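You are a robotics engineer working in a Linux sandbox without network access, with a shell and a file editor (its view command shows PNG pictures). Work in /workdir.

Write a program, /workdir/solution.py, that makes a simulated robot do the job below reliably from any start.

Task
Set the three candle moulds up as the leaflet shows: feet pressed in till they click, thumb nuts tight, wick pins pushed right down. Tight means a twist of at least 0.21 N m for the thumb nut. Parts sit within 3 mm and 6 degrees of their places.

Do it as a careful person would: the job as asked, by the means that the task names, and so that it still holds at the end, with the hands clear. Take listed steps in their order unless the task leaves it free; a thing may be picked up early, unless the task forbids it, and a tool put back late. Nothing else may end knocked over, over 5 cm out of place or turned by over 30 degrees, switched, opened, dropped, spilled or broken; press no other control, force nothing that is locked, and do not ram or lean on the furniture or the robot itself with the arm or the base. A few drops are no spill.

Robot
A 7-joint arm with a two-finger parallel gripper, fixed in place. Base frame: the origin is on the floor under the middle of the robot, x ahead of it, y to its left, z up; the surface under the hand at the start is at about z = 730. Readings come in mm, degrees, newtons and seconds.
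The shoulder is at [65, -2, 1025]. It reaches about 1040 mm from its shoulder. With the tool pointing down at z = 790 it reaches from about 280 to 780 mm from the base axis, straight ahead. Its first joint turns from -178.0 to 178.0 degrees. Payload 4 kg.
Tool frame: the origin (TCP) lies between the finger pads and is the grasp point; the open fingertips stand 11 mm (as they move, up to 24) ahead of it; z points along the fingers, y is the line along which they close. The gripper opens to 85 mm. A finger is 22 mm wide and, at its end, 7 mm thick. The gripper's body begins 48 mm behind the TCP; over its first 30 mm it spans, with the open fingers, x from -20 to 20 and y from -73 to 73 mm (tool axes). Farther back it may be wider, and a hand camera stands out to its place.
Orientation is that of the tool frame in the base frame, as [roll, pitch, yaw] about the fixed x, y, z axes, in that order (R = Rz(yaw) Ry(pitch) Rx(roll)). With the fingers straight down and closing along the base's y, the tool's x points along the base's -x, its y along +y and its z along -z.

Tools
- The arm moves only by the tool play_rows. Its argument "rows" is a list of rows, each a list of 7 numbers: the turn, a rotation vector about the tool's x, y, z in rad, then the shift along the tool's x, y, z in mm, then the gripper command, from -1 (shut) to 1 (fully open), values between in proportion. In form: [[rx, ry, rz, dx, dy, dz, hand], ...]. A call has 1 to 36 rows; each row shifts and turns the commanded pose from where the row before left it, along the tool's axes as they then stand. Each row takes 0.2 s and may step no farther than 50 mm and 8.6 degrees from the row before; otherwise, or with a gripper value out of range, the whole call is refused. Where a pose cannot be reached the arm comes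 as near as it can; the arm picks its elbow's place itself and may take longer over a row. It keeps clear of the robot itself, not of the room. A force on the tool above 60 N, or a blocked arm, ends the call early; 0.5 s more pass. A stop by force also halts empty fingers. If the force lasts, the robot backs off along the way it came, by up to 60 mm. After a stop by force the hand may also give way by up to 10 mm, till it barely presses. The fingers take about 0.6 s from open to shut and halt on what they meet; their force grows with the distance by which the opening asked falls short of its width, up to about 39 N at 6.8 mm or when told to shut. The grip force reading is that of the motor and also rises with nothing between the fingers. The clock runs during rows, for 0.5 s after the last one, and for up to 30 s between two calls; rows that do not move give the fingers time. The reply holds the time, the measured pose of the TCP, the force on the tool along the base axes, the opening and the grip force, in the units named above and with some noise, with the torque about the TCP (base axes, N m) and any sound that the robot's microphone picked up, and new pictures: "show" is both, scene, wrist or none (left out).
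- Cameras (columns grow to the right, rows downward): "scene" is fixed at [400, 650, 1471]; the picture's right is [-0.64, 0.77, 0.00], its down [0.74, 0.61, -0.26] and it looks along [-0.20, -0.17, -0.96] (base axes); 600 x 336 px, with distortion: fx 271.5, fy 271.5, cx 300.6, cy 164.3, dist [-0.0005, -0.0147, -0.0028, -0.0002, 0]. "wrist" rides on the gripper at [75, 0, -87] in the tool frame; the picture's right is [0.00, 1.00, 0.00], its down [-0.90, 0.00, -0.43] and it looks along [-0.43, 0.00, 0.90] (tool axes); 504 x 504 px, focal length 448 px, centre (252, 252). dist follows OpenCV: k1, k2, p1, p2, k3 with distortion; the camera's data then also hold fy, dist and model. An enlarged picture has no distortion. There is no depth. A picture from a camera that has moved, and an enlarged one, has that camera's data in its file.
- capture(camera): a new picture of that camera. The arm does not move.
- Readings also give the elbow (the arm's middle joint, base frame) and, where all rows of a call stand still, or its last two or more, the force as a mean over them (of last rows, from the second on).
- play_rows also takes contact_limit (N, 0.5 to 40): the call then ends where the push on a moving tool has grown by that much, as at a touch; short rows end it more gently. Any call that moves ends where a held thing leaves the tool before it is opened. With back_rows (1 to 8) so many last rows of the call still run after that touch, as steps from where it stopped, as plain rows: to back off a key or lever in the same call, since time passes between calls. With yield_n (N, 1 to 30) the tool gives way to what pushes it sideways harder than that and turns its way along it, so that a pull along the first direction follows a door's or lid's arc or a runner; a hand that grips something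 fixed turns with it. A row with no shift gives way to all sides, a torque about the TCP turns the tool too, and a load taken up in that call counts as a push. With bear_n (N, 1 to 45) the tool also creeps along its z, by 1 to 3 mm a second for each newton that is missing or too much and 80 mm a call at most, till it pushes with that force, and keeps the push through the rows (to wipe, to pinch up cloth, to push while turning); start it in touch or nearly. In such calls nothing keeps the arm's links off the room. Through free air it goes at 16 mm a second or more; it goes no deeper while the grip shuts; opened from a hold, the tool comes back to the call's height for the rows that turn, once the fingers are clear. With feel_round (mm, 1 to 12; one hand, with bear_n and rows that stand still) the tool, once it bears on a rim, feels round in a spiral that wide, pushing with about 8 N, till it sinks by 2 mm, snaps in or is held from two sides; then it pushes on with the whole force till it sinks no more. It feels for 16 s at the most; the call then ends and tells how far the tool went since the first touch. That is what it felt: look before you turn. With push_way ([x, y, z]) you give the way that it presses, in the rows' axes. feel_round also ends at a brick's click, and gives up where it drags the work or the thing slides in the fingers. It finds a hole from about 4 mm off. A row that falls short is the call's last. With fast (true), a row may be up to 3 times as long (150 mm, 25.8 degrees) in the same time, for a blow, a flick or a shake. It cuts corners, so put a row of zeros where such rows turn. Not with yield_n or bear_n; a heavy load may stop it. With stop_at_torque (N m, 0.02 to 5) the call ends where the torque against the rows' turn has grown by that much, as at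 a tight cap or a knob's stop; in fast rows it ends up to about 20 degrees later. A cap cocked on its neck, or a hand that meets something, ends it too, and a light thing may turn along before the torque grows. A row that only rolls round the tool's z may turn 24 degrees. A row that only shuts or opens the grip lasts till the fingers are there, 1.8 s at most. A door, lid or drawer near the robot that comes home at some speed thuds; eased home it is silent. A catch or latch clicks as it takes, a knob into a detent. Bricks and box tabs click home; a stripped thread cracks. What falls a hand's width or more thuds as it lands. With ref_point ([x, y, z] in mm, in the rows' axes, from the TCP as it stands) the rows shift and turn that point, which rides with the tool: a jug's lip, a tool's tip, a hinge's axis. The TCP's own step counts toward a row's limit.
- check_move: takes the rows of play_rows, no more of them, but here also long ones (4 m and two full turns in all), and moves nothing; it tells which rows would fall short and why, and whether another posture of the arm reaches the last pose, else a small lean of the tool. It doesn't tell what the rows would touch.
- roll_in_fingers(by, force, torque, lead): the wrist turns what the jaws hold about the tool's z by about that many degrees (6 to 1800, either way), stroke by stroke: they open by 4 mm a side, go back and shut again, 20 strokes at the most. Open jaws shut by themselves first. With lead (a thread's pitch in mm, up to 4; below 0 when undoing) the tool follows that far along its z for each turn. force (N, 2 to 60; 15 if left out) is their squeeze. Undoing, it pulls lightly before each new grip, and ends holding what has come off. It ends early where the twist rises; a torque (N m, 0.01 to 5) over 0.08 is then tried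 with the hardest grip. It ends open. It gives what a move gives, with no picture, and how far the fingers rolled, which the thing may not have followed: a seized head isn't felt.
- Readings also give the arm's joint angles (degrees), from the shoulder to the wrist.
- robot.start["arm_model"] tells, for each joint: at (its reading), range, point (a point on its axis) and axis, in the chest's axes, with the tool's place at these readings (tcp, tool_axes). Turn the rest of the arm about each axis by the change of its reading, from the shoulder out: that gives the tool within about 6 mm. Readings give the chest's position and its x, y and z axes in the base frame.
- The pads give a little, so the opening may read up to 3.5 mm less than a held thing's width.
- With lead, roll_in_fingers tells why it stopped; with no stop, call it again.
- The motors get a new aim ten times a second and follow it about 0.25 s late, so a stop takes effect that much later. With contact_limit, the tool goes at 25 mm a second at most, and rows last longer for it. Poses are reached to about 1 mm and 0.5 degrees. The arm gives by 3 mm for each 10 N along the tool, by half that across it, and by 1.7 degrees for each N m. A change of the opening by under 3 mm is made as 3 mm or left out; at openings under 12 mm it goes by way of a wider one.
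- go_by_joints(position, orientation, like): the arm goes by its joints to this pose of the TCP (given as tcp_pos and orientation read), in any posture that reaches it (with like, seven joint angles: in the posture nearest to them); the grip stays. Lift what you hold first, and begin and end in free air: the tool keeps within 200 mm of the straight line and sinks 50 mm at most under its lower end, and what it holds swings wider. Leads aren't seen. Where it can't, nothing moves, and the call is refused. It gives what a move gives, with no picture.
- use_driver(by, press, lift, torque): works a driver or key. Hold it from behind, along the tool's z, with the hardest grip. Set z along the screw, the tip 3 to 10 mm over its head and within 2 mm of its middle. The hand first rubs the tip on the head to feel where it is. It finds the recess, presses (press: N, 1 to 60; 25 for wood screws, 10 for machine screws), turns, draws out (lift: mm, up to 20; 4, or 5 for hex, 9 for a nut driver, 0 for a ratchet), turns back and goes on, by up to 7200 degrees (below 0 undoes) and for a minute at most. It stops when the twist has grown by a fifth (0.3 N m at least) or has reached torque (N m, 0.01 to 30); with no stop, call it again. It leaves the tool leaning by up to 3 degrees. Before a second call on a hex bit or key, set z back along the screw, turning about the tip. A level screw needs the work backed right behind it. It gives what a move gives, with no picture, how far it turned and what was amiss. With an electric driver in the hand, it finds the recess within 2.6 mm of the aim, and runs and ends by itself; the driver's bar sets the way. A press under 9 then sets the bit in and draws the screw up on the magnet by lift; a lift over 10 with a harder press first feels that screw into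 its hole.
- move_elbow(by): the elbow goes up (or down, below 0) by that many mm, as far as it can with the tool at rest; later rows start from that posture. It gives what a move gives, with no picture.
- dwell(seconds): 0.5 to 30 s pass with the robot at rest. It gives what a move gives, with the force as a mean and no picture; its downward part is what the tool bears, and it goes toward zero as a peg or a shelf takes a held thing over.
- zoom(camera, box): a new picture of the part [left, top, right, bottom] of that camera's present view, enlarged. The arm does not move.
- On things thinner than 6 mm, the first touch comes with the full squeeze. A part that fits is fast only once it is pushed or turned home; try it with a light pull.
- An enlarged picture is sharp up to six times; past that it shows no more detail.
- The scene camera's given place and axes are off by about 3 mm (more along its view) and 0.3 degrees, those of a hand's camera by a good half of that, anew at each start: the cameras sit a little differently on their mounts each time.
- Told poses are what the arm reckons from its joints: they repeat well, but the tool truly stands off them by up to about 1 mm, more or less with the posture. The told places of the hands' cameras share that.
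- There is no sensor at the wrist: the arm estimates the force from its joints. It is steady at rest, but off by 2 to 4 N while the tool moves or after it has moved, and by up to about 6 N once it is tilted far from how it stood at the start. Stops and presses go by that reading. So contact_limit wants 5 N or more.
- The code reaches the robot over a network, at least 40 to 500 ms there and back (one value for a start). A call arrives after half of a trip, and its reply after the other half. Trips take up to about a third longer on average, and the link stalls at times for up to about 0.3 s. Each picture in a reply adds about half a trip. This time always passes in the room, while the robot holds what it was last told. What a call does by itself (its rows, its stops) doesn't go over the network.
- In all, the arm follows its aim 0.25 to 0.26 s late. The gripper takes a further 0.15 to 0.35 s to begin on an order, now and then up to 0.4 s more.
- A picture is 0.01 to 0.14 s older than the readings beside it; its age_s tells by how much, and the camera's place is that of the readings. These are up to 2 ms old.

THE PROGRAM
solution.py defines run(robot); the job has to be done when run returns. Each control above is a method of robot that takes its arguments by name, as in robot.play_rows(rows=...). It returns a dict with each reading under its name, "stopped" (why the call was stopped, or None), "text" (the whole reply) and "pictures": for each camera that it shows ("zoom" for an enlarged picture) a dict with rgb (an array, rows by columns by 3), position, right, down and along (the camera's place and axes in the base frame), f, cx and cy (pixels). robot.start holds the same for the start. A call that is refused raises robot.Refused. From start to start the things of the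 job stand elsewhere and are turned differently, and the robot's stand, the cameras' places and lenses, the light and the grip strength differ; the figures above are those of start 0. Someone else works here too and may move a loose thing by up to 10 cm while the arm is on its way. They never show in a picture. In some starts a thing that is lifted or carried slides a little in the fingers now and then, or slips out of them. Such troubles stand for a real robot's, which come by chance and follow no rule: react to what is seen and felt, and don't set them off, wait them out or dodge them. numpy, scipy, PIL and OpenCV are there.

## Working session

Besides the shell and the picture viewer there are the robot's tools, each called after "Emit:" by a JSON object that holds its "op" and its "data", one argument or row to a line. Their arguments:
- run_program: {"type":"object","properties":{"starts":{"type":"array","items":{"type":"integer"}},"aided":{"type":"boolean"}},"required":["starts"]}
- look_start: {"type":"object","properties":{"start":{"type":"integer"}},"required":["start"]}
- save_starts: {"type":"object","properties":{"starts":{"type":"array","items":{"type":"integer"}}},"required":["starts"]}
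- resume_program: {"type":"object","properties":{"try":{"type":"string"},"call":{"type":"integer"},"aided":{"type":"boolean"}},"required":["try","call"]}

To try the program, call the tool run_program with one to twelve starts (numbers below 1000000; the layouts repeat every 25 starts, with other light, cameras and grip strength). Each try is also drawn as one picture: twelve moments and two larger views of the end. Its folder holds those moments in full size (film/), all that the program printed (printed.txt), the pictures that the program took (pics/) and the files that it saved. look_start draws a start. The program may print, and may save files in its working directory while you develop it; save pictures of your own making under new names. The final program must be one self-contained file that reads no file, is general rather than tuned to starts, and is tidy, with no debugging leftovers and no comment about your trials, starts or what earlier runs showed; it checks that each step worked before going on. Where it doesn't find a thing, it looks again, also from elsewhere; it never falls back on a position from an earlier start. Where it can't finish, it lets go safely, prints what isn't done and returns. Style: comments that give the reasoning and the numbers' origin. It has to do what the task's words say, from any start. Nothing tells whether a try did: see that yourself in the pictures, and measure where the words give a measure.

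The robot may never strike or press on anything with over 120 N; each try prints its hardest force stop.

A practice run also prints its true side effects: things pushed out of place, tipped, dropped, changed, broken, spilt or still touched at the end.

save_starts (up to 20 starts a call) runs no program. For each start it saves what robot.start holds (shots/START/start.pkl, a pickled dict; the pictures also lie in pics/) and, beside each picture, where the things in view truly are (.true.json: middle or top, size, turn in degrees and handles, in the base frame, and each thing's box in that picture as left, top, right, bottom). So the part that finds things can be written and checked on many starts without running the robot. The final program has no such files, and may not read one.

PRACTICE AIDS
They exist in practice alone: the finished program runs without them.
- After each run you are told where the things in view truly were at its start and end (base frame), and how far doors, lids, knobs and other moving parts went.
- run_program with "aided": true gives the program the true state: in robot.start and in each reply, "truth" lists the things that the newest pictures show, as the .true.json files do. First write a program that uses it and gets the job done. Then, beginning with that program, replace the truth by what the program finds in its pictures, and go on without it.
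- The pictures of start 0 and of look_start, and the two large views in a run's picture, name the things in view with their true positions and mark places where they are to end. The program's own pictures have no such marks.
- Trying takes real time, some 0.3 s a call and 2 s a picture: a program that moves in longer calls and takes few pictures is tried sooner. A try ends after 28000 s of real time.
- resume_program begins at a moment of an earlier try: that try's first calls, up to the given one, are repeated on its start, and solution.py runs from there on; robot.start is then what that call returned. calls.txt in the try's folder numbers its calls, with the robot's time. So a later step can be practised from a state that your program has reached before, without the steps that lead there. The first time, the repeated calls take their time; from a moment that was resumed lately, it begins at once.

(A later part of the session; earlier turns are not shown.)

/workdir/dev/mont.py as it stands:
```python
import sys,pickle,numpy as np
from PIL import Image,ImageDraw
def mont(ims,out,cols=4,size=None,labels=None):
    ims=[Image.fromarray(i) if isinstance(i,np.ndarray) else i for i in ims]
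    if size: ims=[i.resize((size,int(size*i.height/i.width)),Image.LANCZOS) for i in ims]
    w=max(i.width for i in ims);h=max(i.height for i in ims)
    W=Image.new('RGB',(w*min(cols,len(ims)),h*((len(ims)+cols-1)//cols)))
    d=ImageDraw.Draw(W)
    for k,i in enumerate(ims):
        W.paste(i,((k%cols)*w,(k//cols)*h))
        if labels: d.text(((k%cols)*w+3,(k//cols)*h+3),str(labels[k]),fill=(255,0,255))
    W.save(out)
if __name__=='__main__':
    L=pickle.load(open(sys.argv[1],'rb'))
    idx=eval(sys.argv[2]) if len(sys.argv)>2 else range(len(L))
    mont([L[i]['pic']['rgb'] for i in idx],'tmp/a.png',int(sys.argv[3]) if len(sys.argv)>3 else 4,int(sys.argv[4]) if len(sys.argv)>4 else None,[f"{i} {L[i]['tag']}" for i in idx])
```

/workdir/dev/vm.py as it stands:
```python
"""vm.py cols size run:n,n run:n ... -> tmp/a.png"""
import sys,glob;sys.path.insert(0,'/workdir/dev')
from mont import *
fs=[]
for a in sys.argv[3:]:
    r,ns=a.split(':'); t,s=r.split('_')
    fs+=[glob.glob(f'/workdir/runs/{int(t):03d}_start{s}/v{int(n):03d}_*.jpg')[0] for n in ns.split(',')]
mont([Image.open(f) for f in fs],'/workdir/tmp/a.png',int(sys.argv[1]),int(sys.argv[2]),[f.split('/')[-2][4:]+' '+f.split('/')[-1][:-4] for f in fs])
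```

```bash
cd /workdir && grep -h "find bridge" runs/035*/log.txt runs/029*/log.txt | cut -c1-150; grep -h "gate bridge" runs/035*/log.txt runs/029*/log.txt | cut -c1-120; python dev/vm.py 3 500 35_140:43,44,45,46,47,48
```

```text
  31     67   find bridge 8 [(0.96, [350, 420, 746], 0)] 33s 
  29     61   find bridge 8 [(0.66, [448, 337, 746], 0), (0.66, [448, 337, 746], 0), (0.66, [448, 337, 746], 0), (0.65, [448, 337, 746], 0)] 39s 
  53    154   find bridge 2 [(0.6, [448, 296, 746], 0), (0.6, [448, 296, 746], 0), (0.6, [448, 296, 746], 0), (0.45, [448, 293, 751], 53)] 2s ['[v11]'
  29     59   find bridge 8 [(0.92, [358, 355, 746], 0)] 33s 
  33     74   find bridge 8 [(0.95, [397, 369, 746], 0)] 34s 
  29     61   find bridge 8 [(0.97, [347, 370, 746], 0)] 35s 
  31     59   find bridge 8 [(0.94, [399, 320, 746], 0)] 37s 
  33     66   find bridge 8 [(0.95, [348, 321, 746], 0)] 28s 
  31     62   find bridge 8 [(0.93, [348, 421, 746], 0)] 32s 
  29     58   find bridge 8 [(0.95, [399, 370, 746], 0)] 34s 
  31     63   find bridge 8 [(0.95, [347, 370, 746], 0)] 28s 
  29     61   find bridge 8 [(0.93, [349, 370, 746], 0)] 32s 
  29     52   find bridge 8 [(0.91, [329, 397, 746], 0)] 14s 
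  29     57   find bridge 8 [(0.94, [448, 370, 746], 0)] 39s 
  29     55   find bridge 8 [(0.93, [448, 219, 746], 0)] 36s 
  33     68   find bridge 8 [(0.95, [498, 70, 746], 0)] 37s 
  31     63   find bridge 8 [(0.95, [348, 370, 746], 0)] 41s 
  29     56   find bridge 8 [(0.95, [399, 371, 746], 0)] 34s 
  29     53   find bridge 8 [(0.91, [348, 419, 746], 0)] 39s 
  29     62   find bridge 8 [(0.96, [398, 319, 746], 0)] 39s 
  31     67   find bridge 8 [(0.94, [349, 420, 746], 0)] 41s 
  29     59   find bridge 8 [(0.91, [398, 370, 746], 0)] 36s 
  33     70   find bridge 8 [(0.96, [354, 201, 746], 0)] 42s 
  31     60   find bridge 8 [(0.88, [353, 437, 746], 0)] 35s 
  29     62   find bridge 8 [(0.67, [448, 327, 746], 0), (0.67, [448, 327, 746], 0), (0.66, [448, 327, 746], 0), (0.66, [448, 327, 746], 0)] 33s 
  49    151   find bridge 2 [(0.86, [448, 319, 746], 0)] 1s ['[v9]', '[v10]']
 250    446   gate bridge 0.89 moved [-0.1 -0.3  0. ] tilt 0.0 [v35]
 231    446   gate bridge 0.65 moved [-0.1  0.1 -0. ] tilt 0.0 [v43]
 208    336   gate bridge 0.86 moved [ 0.   0.1 -0. ] tilt 0.0 [v31]
 253    446   gate bridge 0.86 moved [ 0.1 -0.2  0. ] tilt 0.0 [v35]
 203    321   gate bridge 0.85 moved [-0.3 -0.5  0. ] tilt 0.0 [v28]
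 236    372   gate bridge 0.85 moved [ 0.2  0.1 -0. ] tilt 0.0 [v32]
 252    405   gate bridge 0.88 moved [-0.3  0.3  0. ] tilt 0.0 [v35]
 202    333   gate bridge 0.87 moved [-0.6 -0.7  0. ] tilt 0.0 [v28]
 234    420   gate bridge 0.89 moved [-0.1 -0.2  0. ] tilt 0.0 [v38]
 199    339   gate bridge 0.89 moved [-0.1  0.1  0. ] tilt 0.0 [v28]
 243    379   gate bridge 0.87 moved [-0.1 -0.1  0. ] tilt 0.0 [v38]
 217    362   gate bridge 0.87 moved [ 0.1 -0.2 -0. ] tilt 0.0 [v30]
 200    302   gate bridge 0.86 moved [-0.4 -0.4 -0. ] tilt 0.0 [v28]
 253    456   gate bridge 0.88 moved [-0.2  0.2 -0. ] tilt 0.0 [v41]
 218    362   gate bridge 0.89 moved [-0.1 -0.1  0. ] tilt 0.0 [v30]
 264    447   gate bridge 0.86 moved [-0.4  0.2  0. ] tilt 0.0 [v37]
 233    352   gate bridge 0.88 moved [-0.1 -0.1 -0. ] tilt 0.0 [v33]
 232    435   gate bridge 0.85 moved [0.1 0.1 0. ] tilt 0.0 [v32]
 234    416   gate bridge 0.88 moved [ 0.1  0.1 -0. ] tilt 0.0 [v32]
 232    382   gate bridge 0.89 moved [-0.2 -0.3  0. ] tilt 0.0 [v32]
 220    358   gate bridge 0.89 moved [ 0.   0.4 -0. ] tilt 0.0 [v30]
 234    354   gate bridge 0.87 moved [-0.1  0.1 -0. ] tilt 0.0 [v32]
```

View /workdir/tmp/a.png

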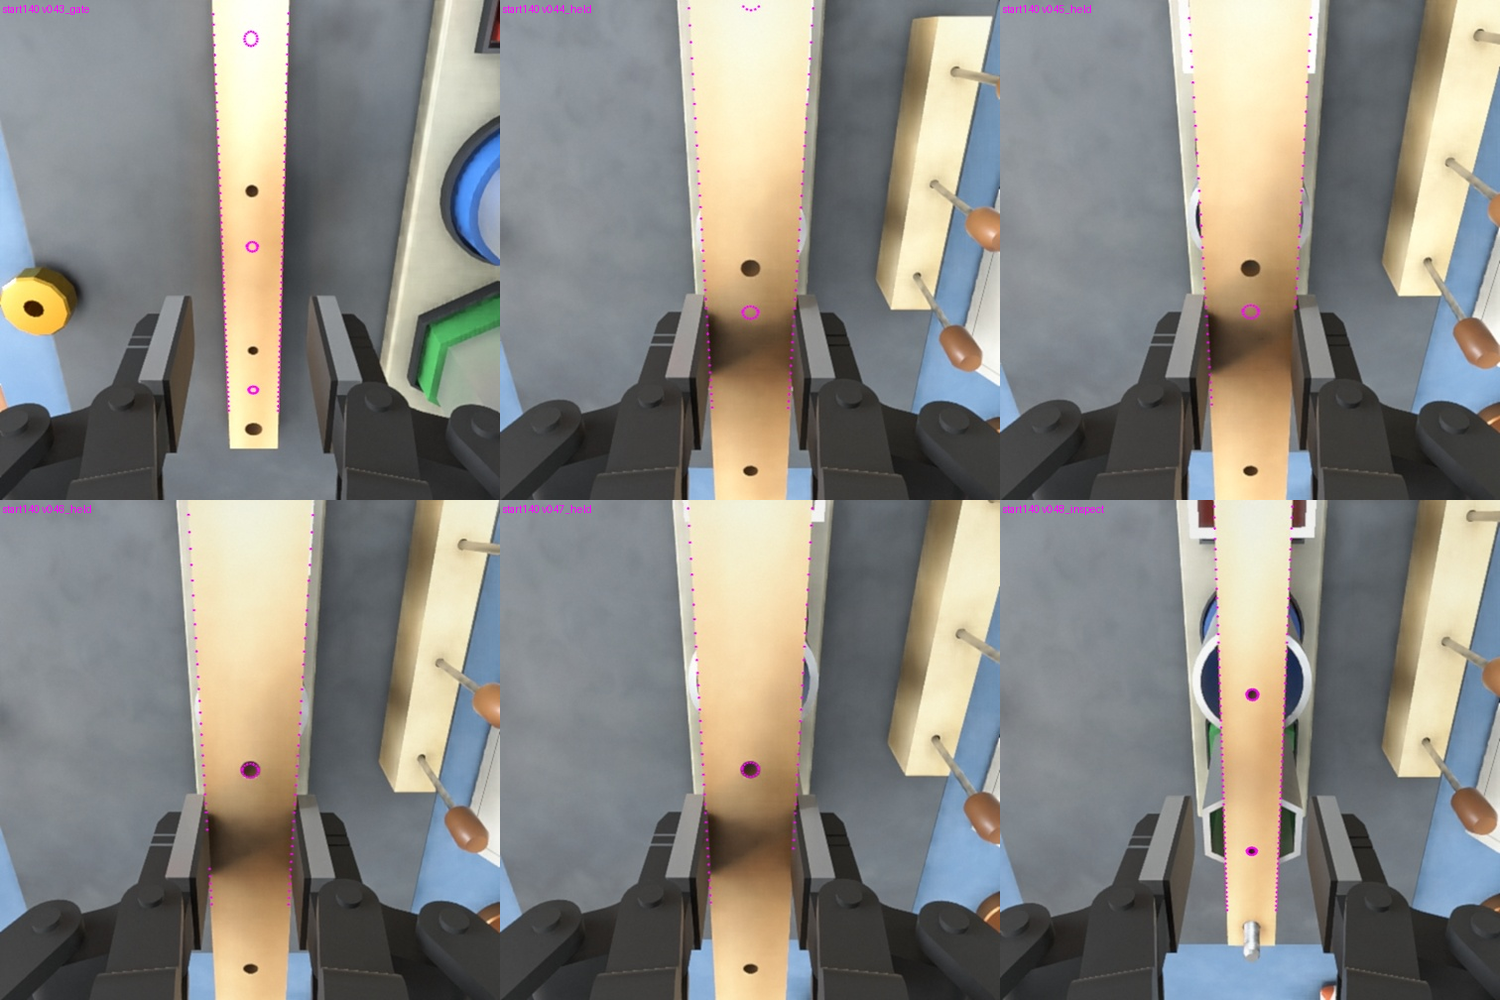

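```bash
cd /workdir && cat src/e_search.py
```

```text
# ------------------------------------------------------------------------------------------------
# Finding things whose place isn't known
# ------------------------------------------------------------------------------------------------

def sweep(shape, T, views, shifts):
    """How well the edges' directions agree with the shape at T, for each of many shifts of it."""
    total, count = np.zeros(len(shifts)), np.zeros(len(shifts))
    for view in views:
        i, _, normals = outline(shape, T, view, clip=False)
        some = np.linspace(0, len(i) - 1, min(80, len(i))).astype(int)
        R, (nx, ny) = view.camera[:3, :3], normals[some].T.astype(np.float32)
        q = (((apply(T, shape.points[i[some]]) - view.eye) @ R).astype(np.float32)
             + (shifts @ R).astype(np.float32)[:, None])
        at = q[..., :2] * (view.f / np.maximum(q[..., 2:], 1)) + view.centre.astype(np.float32)
        field = sample(view.directions(apply(T, shape.middle)), at)
        total += field[..., 0] @ (nx * nx - ny * ny) + field[..., 1] @ (2 * nx * ny)
        count += sample(view.clear, at).mean(axis=1)
    # Half a view's worth of misses is added, so that a scrap at a picture's edge can't win.
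    return total / 80 / (count + 0.5)


def matches(shape, poses, views, spots, most, apart):
    """The best poses of the shape, among these poses round the origin shifted to these spots.

    The outline depends on where a thing is seen from, so it is drawn anew for each 120 mm square.
    """
    if not len(spots):
        return []
    scores, which = np.zeros(len(spots)), np.zeros(len(spots), int)
    squares = np.unique((spots[:, :2] - spots[:, :2].min(axis=0)) // 120, axis=0,
                        return_inverse=True)[1].ravel()
    for square in np.unique(squares):
        i = np.flatnonzero(squares == square)
        middle = spots[i].mean(axis=0)
        seeing = [view for view in views if view.sees(spots[i]).any()]
        table = np.array([sweep(shape, shifted(T, middle), seeing, spots[i] - middle)
                          for T in poses])
        scores[i], which[i] = table.max(axis=0), table.argmax(axis=0)
    found = []
    while len(found) < most and scores.max() > 0:
        best = scores.argmax()
        found.append(shifted(poses[which[best]], spots[best]))
        scores[np.linalg.norm(spots - spots[best], axis=1) < apart] = 0
    return found


NUDGES = np.array(list(itertools.product(np.arange(-3, 3.1, 1.5), repeat=3)))


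def climb(shape, T, views, about, axes=(0, 1, 2)):
    """Shifts a rough pose, and turns it about these of its axes, while the edges agree better.

    A fit alone may take the inner edge of a thin rim for the outer one; this is too coarse for that.
    """
    best = 0
    for step in (7, 3.5):
        angle = np.degrees(step / shape.radius)
        spins = [EYE] + [turn(T[:3, axis], way * angle) for axis in axes for way in (-1, 1)]
        for _ in range(6):
            poses = [turned(T, R, apply(T, about)) for R in spins]
            table = np.array([sweep(shape, A, views, NUDGES) for A in poses])
            if table.max() < best + 0.005:
                break
            spin, nudge = np.unravel_index(table.argmax(), table.shape)
            best, T = table.max(), shifted(poses[spin], NUDGES[nudge])
    return T


WIDE, NARROW = (5, 4, 3, 3, 2, 2, 1.5, 1.5), (3, 2, 2, 1.5, 1, 1)    # a fit's reaches


def find_flat(shape, views, spots, yaws):
    """Looks for the plate or the board on these spots. Returns the best fit's merit, and its pose."""
    poses = [pose(axes=turn(2, yaw)) for yaw in yaws]
    found = [(0, None)]
    for T in matches(shape, poses, views, spots, 3, 20):
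        for yaw in (0, 180):    # end for end they look nearly the same, so both ways are fitted
            A = climb(shape, T @ pose(axes=turn(2, yaw)), views, (0, 0, 0), axes=[2])
            A = fit(shape, A, views, (8, 8, 3, 0.01, 0.01, 15), WIDE)
            share, count = agreement(shape, A, views)
            found.append((share * min(count / 350, 1), levelled(A, T[2, 3])))
    return max(found, key=first)


def calibrate(survey, close, plate):
    """The error of the camera's mount, and the plate's pose.

    close holds four views of the plate with the hand turned by quarters. Each alone puts the plate
    off its place by the mount's error, which turns with the hand; so their mean is a good start.
    """
    views, seeming = survey + close, []
    for view in views:
        view.camera = view.told
    for view in close:
        T, = matches(PLATE, [pose(axes=plate[:3, :3])], [view], grid(plate, 14, 2), 1, 20) or [plate]
        T = climb(PLATE, T, [view], (0, 0, 0), axes=[2])
        seeming.append(fit(PLATE, T, [view], (8, 8, 3, 0.01, 0.01, 5), WIDE))
    plate = levelled(np.mean(seeming, axis=0), BOARD_Z)
    mount = pose(np.mean([(plate - T)[:3, 3] @ view.told[:3, :3]
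                          for T, view in zip(seeming, close)], axis=0))
    moved = np.r_[mount[:3, 3], 0, 0, 0]
    # The mount is off by about 2 mm and 0.2 degrees. The plate lies level, on the board.
    prior = np.diag(1 / np.r_[[2.0] * 3, [0.004] * 3, 9, 9, 0.1, 1e-4, 1e-4, 0.1] ** 2)
    for reach in (3, 2, 2, 1.5, 1, 0.7, 0.7):
        above = plate[2, 3] - BOARD_Z
        matrix, vector = prior.copy(), -prior @ np.r_[moved, 0, 0, above, 0, 0, 0]
        for view in views:
            view.camera = view.told @ mount
            rows, misses, weights, _ = edge_equations(PLATE, plate, view, reach, plate[:3, 3])
            spin = rows[:, 3:] + np.cross(plate[:3, 3] - view.eye, rows[:, :3])
            R = view.camera[:3, :3]
            rows = np.c_[-rows[:, :3] @ R, -spin @ R, rows]
            matrix += rows.T @ (rows * weights[:, None])
            vector += rows.T @ (weights * misses)
        step = np.linalg.solve(matrix, vector)
        moved += step[:6]
        mount = mount @ pose(step[:3], cv2.Rodrigues(step[3:6])[0])
        plate = shifted(turned(plate, cv2.Rodrigues(step[9:])[0], plate[:3, 3]), step[6:9])
    return mount, plate


def lying(part, tilts, step):
    """Poses of a part that touch the level z = 0, with the place to hold it over the origin.

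    From one to the next, no point of the part moves much farther than step.
    """
    shape, hold = part.shape, part.hold
    coarse = np.degrees(step / np.linalg.norm(shape.cloud - hold, axis=1).max())
    spin = np.degrees(step / np.linalg.norm(shape.cloud[:, :2], axis=1).max())
    for tilt in tilts:
        rolls = np.arange(0, 360 / part.sides, spin)
        yaws = np.arange(0, 360, coarse / max(np.sin(np.radians(tilt)), 1e-3))
        if part.kind == "bridge":
            yaws, rolls = np.arange(0, 360 if tilt else 180, spin), [0]
        elif tilt == 90:    # on its side it lies on a face, and a tube has two like ends
            yaws, rolls = yaws[yaws < (180 if part.kind == "tube" else 360)], [0]
        for yaw, roll in itertools.product(yaws, rolls):
            yield rested(part, turn(2, yaw) @ turn(0, tilt) @ turn(2, roll))


def colour_share(part, view, scene):
    """A picture of how far each pixel's surroundings have the part's colour."""
    tint = view.tint - scene.grey
    if part.tint is None:   # metal is as grey as the board, but lighter or darker in most places
        mask = (np.linalg.norm(tint, axis=2) < 0.3) & (abs(shade(view, scene) - 1) > 0.2)
        return cv2.GaussianBlur(mask.astype(np.float32), (0, 0), 12)
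    along, across = tint @ unit(part.tint), tint @ unit(part.tint[::-1] * [1, -1])
    mask = (along > 0.6 * np.linalg.norm(part.tint)) & (abs(across) < 0.55 * along)
    return cv2.GaussianBlur(mask.astype(np.float32), (0, 0), 3)


def has_colour(part, points, views, scene):
    """For each point, the mean share of the part's colour round it in the views that see it."""
    seen = np.array([view.sees(points) for view in views])
    shares = [pick_up(colour_share(part, view, scene), view.project(points)) for view in views]
    return (seen * shares).sum(axis=0) / np.maximum(seen.sum(axis=0), 1)


def usual_tint(views, points):
    return np.median(np.concatenate([pick_up(view.tint, view.project(points))[view.sees(points)]
                                     for view in views]), axis=0)


def shade(view, scene):
    """Where a pixel has the tint of the board or table behind it, its brightness against theirs."""
    if view.shade is None:
        rows, columns = np.indices(view.clear.shape)
        rays = np.dstack([columns - view.centre[0], rows - view.centre[1],
                          np.full(rows.shape, view.f)]) @ view.camera[:3, :3].T
        hits = view.eye + rays * (BOARD_Z - view.eye[2]) / rays[..., 2:]
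        outside = (abs(apply(inverse(scene.board), hits)[..., :2]) - BOARD_HALF).max(axis=2)
        light, view.shade = view.smooth.sum(axis=2), np.full(rows.shape, np.inf)
        for area, tint in ((outside < 6, scene.grey), (outside > -6, scene.table_tint)):
            alike = area & (np.linalg.norm(view.tint - tint, axis=2) < 0.17) & (view.clear > 0)
            if alike.any():
                view.shade[alike] = light[alike] / np.median(light[alike])
    return view.shade


def stands_out(points, views, scene):
    """The share of these points that don't look like bare ground: over half for a real part."""
    shades = np.concatenate([pick_up(shade(view, scene), view.project(points[view.sees(points)]))
                             for view in views])
    return ((shades < 0.75) | (shades > 1.3)).sum() / max(len(shades), 1)


SURE, GOOD, LIKELY = 0.68, 0.6, 0.46    # merits of a fit


def measure(part, T, views, scene):
    """Fits a loose part from the guess T. Returns the merit of the fit, and the pose.

    A right fit scores 0.6 to 0.95, or 0.5 for a lying tube, whose sides mirror the table. Straight
    edges of other things may score that much too, so the pose also has to make sense: it rests on
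    something, is no other part's, and doesn't frame bare ground. A slight tilt is hard to tell
    from none, so the part counts as upright unless that fits worse.
    """
    shape = part.shape
    views = [view for view in views if view.sees(apply(T, [part.hold]))[0]]
    if not views:
        return 0, T
    mounted = cKDTree(apply(scene.plate, scene.assembly.cloud))
    twins = [apply(other.T, shape.middle) for other in scene.of_kind(part.kind)
             if other is not part and other.T is not None]

    def merit(T):
        share, count = agreement(shape, T, views)
        cloud = apply(T, shape.cloud)
        lowest = (cloud[:, 2] - scene.ground(cloud)).min()
        floating = min(abs(lowest), mounted.query(cloud, distance_upper_bound=30)[0].min())
        taken = any(np.linalg.norm(apply(T, shape.middle) - twin) < part.width / 2 for twin in twins)
        return (share * count / (count + 20) - (max(floating, -lowest - SEAT_HIGH, 2.5) - 2.5) / 30
                - 0.2 * taken - max(0.35 - stands_out(cloud, views, scene), 0))

    def stood(T):
        T = turned(T, swing(T[:3, 2], UP * np.sign(T[2, 2])), apply(T, part.hold))
        T[2, 3] = scene.ground(T[None, :3, 3])[0] + shape.high[2] * (T[2, 2] < 0)
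        doubt = (8, 8, 0.01, 0.7, 0.7, 0.01) if part.kind == "pin" else FLAT    # pins have play
        return fit(shape, T, views, doubt, NARROW)

    near = fit(shape, T, views, (2, 2, 1, 3, 3, 5), NARROW)
    far = fit(shape, climb(shape, T, views, part.hold), views, reaches=NARROW)
    near, far = (max((A @ end for end in part.ends), key=lambda A: A[2, 2]) for A in (near, far))
    # One view hardly tells a small part's tilt, so there the guess is given some credit.
    near, far = (merit(near), near), (merit(far), far)
    best = near if near[0] + 0.08 * (len(views) == 1) > far[0] else far
    level = [stood(A) for _, A in (near, far) if abs(A[2, 2]) > np.cos(np.radians(10))]
    if part.kind == "nut":      # from above, only its small collar tells which way up it is
        over = turned(T, T[:3, :3] @ DOWN @ T[:3, :3].T, apply(T, shape.middle))
        level += [stood(climb(shape, stood(A), views, part.hold, [2])) for A in (T, over)]
    share, T = max([(merit(A), A) for A in level], key=first, default=(-1, None))
    return (max(share, best[0]), T) if share > min(best[0] - 0.12, SURE) else best


def find_part(part, views, scene, spots, guesses):
    """Looks for a part at these poses, then on these spots. Returns fits, the best first."""
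    fits, leads = [measure(part, T, views, scene) for T in guesses], []
    if any(merit >= SURE for merit, _ in fits):
        return sorted(fits, key=first, reverse=True)
    spots = np.c_[spots[:, :2], scene.ground(spots)]
    taken = [apply(T, shape.cloud) for shape, T in scene.things(part) if shape is not HOLDER]
    spots = spots[cKDTree(np.concatenate(taken)[:, :2]).query(spots[:, :2])[0] > part.width / 3]

    def try_out(tilts, spots, most):
        poses = list(lying(part, tilts, 8))
        spots = spots[has_colour(part, spots + apply(poses[0], part.hold), views, scene) > 0.3]
        for rank, T in enumerate(matches(part.shape, poses, views, spots, most, part.width * 0.8)):
            leads.append((rank, apply(T, part.hold)))
            fits.append(measure(part, T, views, scene))
            if fits[-1][0] >= SURE:
                return True

    # Most parts stand upright or nearly so. Other ways to lie are tried only if none fits well.
    if not (try_out([0], spots, 5) or part.kind in ("tube", "pin") and try_out([90], spots, 5)):
        for _, lead in sorted(leads, key=first)[:6]:
            near = spots[np.linalg.norm((spots - lead)[:, :2], axis=1) < 25]
            if any(try_out(tilts, near, 1) for tilts in ([17], [45], [90], [180])):
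                break
    return sorted(fits, key=first, reverse=True)


def find_clutter(views, scene):
    """Points round the space that other things may fill: all that no view has seen through.

    Views from above can't bound the height of wide things, so that is taken from what they are:
    cloths and tins stay under 65 mm, and the leaflet leans back from 15 mm behind the board.
    """
    u, v, h = np.meshgrid(*(np.arange(*span, 6.0) for span in ((-520, 560), (-170, 400), (6, 275))),
                          indexing="ij")
    filled = h < np.maximum(1.45 * (v - BOARD_HALF[1] - 15), 65)
    points = apply(scene.board, np.stack([u, v, h], axis=-1)[filled])
    empty = points[:, 2] < scene.ground(points, 4) + 4
    for view in views:
        # How far each pixel sees: to the ground, or to one of the known things. Shadows are ground
        # too, but white paper or cloth is not.
        bare = np.float32(9999) * (shade(view, scene) < 1.35)
        free = cv2.morphologyEx(bare, cv2.MORPH_OPEN, np.ones((5, 5)))
        for shape, T in sorted(scene.things(), key=lambda thing: apply(thing[1], thing[0].middle)[2]):
            for face in apply(T, shape.faces):
                corners = np.round(view.project(face)).astype(np.int32)
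                depth = float(np.linalg.norm(face - view.eye, axis=1).max())
                cv2.fillConvexPoly(free, corners, depth)
                cv2.polylines(free, [corners], True, depth, 5)
        free = cv2.dilate(free, np.ones((3, 3))) * view.clear
        empty |= np.linalg.norm(points - view.eye, axis=1) < pick_up(free, view.project(points))
    known = cKDTree(np.concatenate([apply(T, shape.cloud) for shape, T in scene.things()]))
    empty |= known.query(points, distance_upper_bound=12)[0] < 12
    filled[filled] = ~empty
    solid = ndimage.binary_opening(filled, np.ones((2, 2, 1)))
    shell = solid & ~ndimage.binary_erosion(solid, border_value=1)
    return apply(scene.board, np.stack([u, v, h], axis=-1)[shell])
```

```bash
cd /workdir && cat src/b_vision.py
```

```text
# ------------------------------------------------------------------------------------------------
# Fitting a shape to pictures
# ------------------------------------------------------------------------------------------------

class View:
    """A picture, its camera's pose, and the faces (fingers, other parts) that hide things in it."""

    def __init__(self, picture, hand=np.zeros((0, 4, 3))):
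        self.rgb = picture["rgb"]
        self.f = picture["f"]
        self.centre = np.array([picture["cx"], picture["cy"]]) - 0.5    # counted in pixel middles
        u, _, vt = np.linalg.svd(np.c_[picture["right"], picture["down"], picture["along"]])
        self.told = self.camera = pose(picture["position"], u @ vt)
        self.hand = self.cover = hand
        self.smooth = cv2.GaussianBlur(self.rgb.astype(np.float32), (0, 0), 0.8)
        self.fields, self.shade = {}, None      # kept for directions() and shade()

    @property
    def eye(self):
        return self.camera[:3, 3]

    def project(self, points):
        q = (points - self.eye) @ self.camera[:3, :3]
        return q[..., :2] / np.maximum(q[..., 2:], 1.0) * self.f + self.centre

    def contains(self, pixels, border=3):
        size = np.array(self.rgb.shape[1::-1])
        return ((pixels >= border) & (pixels <= size - 1 - border)).all(axis=-1)

    def scale(self, point):
        """Pixels per mm at this point."""
        return self.f / max((point - self.eye) @ self.camera[:3, 2], 1.0)

    @cached_property
    def clear(self):
        """1 where the picture shows the room, 0 where it shows the fingers."""
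        mask = np.ones(self.rgb.shape[:2], np.float32)
        for face in self.project(self.hand):
            cv2.fillConvexPoly(mask, np.round(face).astype(np.int32), 0)
        return cv2.erode(mask, np.ones((7, 7)))

    def directions(self, point):
        """The edges' direction as (cos, sin) of its double angle, spread over 2 mm at this point."""
        blur = max(2, round(2 * min(self.scale(point), 4)))
        if blur not in self.fields:
            image = np.sqrt(self.smooth) * 16       # evens out contrast between light and shade
            gx, gy = (cv2.Sobel(image, -1, *d, scale=1 / 8) for d in ((1, 0), (0, 1)))
            weight = self.clear / ((gx * gx + gy * gy).sum(axis=2) + 5.0 ** 2)  # grain is below 5
            field = np.dstack([(gx * gx - gy * gy).sum(axis=2), 2 * (gx * gy).sum(axis=2)])
            self.fields[blur] = cv2.GaussianBlur(field * weight[..., None], (0, 0), blur) * blur / 2
        return self.fields[blur]

    @cached_property
    def tint(self):
        """Red and blue against green, as logarithms. Unlike brightness, exposure leaves it alone."""
        light = np.log(self.smooth + 6)
        return light[..., [0, 2]] - light[..., [1]]

    def sees(self, points):
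        """Which of these points lie in the picture, and not behind the fingers."""
        return pick_up(self.clear, self.project(points)) > 0


def sample(image, pixels):
    """The image's values at a 2D array of pixel places; zero outside it."""
    return cv2.remap(image, pixels.astype(np.float32), None, cv2.INTER_LINEAR)


def pick_up(image, pixels):
    """The image's values at a list of pixel places, however long; zero outside it."""
    x, y = np.round(np.clip(pixels, -1, image.shape[1::-1])).astype(int).T
    return np.pad(image, [(0, 1), (0, 1)] + [(0, 0)] * (image.ndim - 2))[y, x]


def hidden(points, eye, faces):
    """Which points lie at least half a millimetre behind one of these convex faces."""
    faces = (faces - eye).astype(np.float32)
    normals = np.cross(faces[:, 2] - faces[:, 0], faces[:, 3] - faces[:, 1])
    depths = (normals * faces[:, 0]).sum(axis=1)
    front = depths < 0
    if not front.any() or not len(points):
        return np.zeros(len(points), bool)
    faces, rays = faces[front], (points - eye).astype(np.float32)
    rays *= 1 - 0.5 / np.linalg.norm(rays, axis=1, keepdims=True)
    behind = rays @ normals[front].T < depths[front]
    for k in range(4):
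        behind &= rays @ np.cross(faces[:, k], faces[:, (k + 1) % 4]).T <= 0
    return behind.any(axis=1)


def outline(shape, T, view, clip=True):
    """The edge points that the view should show: their indices, pixels, and normals in it."""
    eye = apply(inverse(T), view.eye)
    a, b = (((eye - shape.points) * n).sum(axis=1) > 0 for n in shape.normals)
    i = np.flatnonzero(np.where(shape.crease, a | b, a != b))
    if clip:
        i = i[view.contains(view.project(apply(T, shape.points[i])))]
        i = i[~hidden(apply(T, shape.points[i]), view.eye, view.cover)]
    i = i[~hidden(shape.points[i], eye, shape.faces)]
    pixels = view.project(apply(T, shape.points[i]))
    along = view.project(apply(T, shape.points[i] + 0.1 * shape.tangents[i])) - pixels
    # Edges that run toward the camera crowd into a few pixels and would count many times over.
    keep = np.linalg.norm(along, axis=1) > 0.025 * view.scale(apply(T, shape.middle))
    return i[keep], pixels[keep], unit(along[keep])[:, ::-1] * [1, -1]


def edge_offsets(view, pixels, normals, reach):
    """For each pixel, how far along its normal a clear edge lies; nan where there is none."""
    steps = np.arange(-reach - 2, reach + 3)
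    line = pixels[:, None] + steps[None, :, None] * normals[:, None]
    aside = normals[:, None, ::-1] * [1.5, -1.5]
    left, middle, right = (sample(view.smooth, line + k * aside) for k in (-1, 0, 1))
    profile = (left + middle + right) / 3
    slope = np.linalg.norm(profile[:, 2:] - profile[:, :-2], axis=2) / 2
    slant = np.linalg.norm(right - left, axis=2)[:, 2:-2] / 3
    before, here, after = slope[:, :-2], slope[:, 1:-1], slope[:, 2:]
    # An edge is a peak of the slope above the grain, and runs within 30 degrees of the model's.
    peak = (here >= before) & (here > after) & (here > 2.0) & (slant < 0.6 * here + 0.5)
    merit = peak * np.minimum(here, 7.0) * np.exp(-1.5 * (steps[2:-2] / reach) ** 2)
    rows, best = np.arange(len(pixels)), merit.argmax(axis=1)
    before, here, after = before[rows, best], here[rows, best], after[rows, best]
    offsets = steps[best + 2] + 0.5 * (before - after) / np.minimum(before - 2 * here + after, -1e-6)
    return np.where(merit[rows, best] > 0, offsets, np.nan)


def edge_equations(shape, T, view, reach, about):
    """Each matched edge point's miss in mm, and how a small shift and turn would close it.

    Returns the rows, the misses, their weights, and how many points the view should show.
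    """
    i, pixels, normals = outline(shape, T, view)
    if not len(i):
        return np.zeros((0, 6)), np.zeros(0), np.zeros(0), 0
    scale = view.scale(apply(T, shape.middle))
    reach = max(2, round(reach * scale))
    offsets = edge_offsets(view, pixels, normals, reach)
    ok = np.isfinite(offsets)
    points, normals = apply(T, shape.points[i[ok]]), normals[ok]
    across = np.c_[normals, -((pixels[ok] - view.centre) * normals).sum(axis=1) / view.f]
    across = across @ view.camera[:3, :3].T
    scales = view.f / ((points - view.eye) @ view.camera[:3, 2])
    # A point is good to about 0.7 px, but its neighbours share part of its error.
    weights = 1 / ((1.5 / scales) ** 2 + 0.3 ** 2) / (1 + (offsets[ok] / (0.35 * reach)) ** 2)
    rows = np.c_[across, np.cross(points - about, across)]
    return rows, offsets[ok] / scales, weights, len(i)


def agreement(shape, T, views):
    """The share of the shape's edge points that have an edge under them, and their number."""
    hits = count = 0
    for view in views:
        _, pixels, normals = outline(shape, T, view)
        if len(pixels):
            slack = max(1.0, 0.4 * view.scale(apply(T, shape.middle)))
            hits += (abs(edge_offsets(view, pixels, normals, int(slack) + 1)) < slack).sum()
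            count += len(pixels)
    return hits / max(count, 1), count


FREE = (8, 8, 8, 15, 15, 15)            # how far a guess may be off: along and about x, y, z
FLAT = (8, 8, 0.01, 0.01, 0.01, 15)     # the same for a thing that stands on a known surface


def fit(shape, T, views, doubt=FREE, reaches=(3, 3, 2, 1.5, 1, 0.7, 0.7), axes=EYE, about=None):
    """Moves the pose T till the shape's edges lie on those in the views.

    doubt is given in these axes, for turns about this point of the shape. reaches is how far
    from the model, in mm, each round looks for edges.
    """
    about = shape.middle if about is None else about
    frame = np.kron(np.eye(2), axes)
    prior = frame @ np.diag(1 / np.r_[doubt[:3], np.radians(doubt[3:])] ** 2) @ frame.T
    moved = np.zeros(6)
    for reach in reaches:
        pivot = apply(T, about)
        found = [edge_equations(shape, T, view, reach, pivot)[:3] for view in views]
        rows, misses, weights = map(np.concatenate, zip(*found))
        step = np.linalg.solve(rows.T @ (rows * weights[:, None]) + prior,
                               rows.T @ (weights * misses) - prior @ moved)
        moved += step
        T = shifted(turned(T, cv2.Rodrigues(step[3:])[0], pivot), step[:3])
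    return T


def refit(shape, T, views, others, enough, doubt, **options):
    """Fits from the guess T, and if less than enough of the edges agree, from those of others().

    Returns the share that agrees, and the pose. Another fit has to be clearly better, and gains
    nothing by moving edges out of sight.
    """
    T = fit(shape, T, views, doubt, **options)
    best, count = agreement(shape, T, views)
    needed = best + 0.04
    for guess in others() if best < enough else []:
        guess = fit(shape, guess, views, doubt, **options)
        share, shown = agreement(shape, guess, views)
        if share * min(shown / max(count, 1), 1) > needed:
            best, T, needed = share, guess, share * min(shown / max(count, 1), 1)
    return best, T
```

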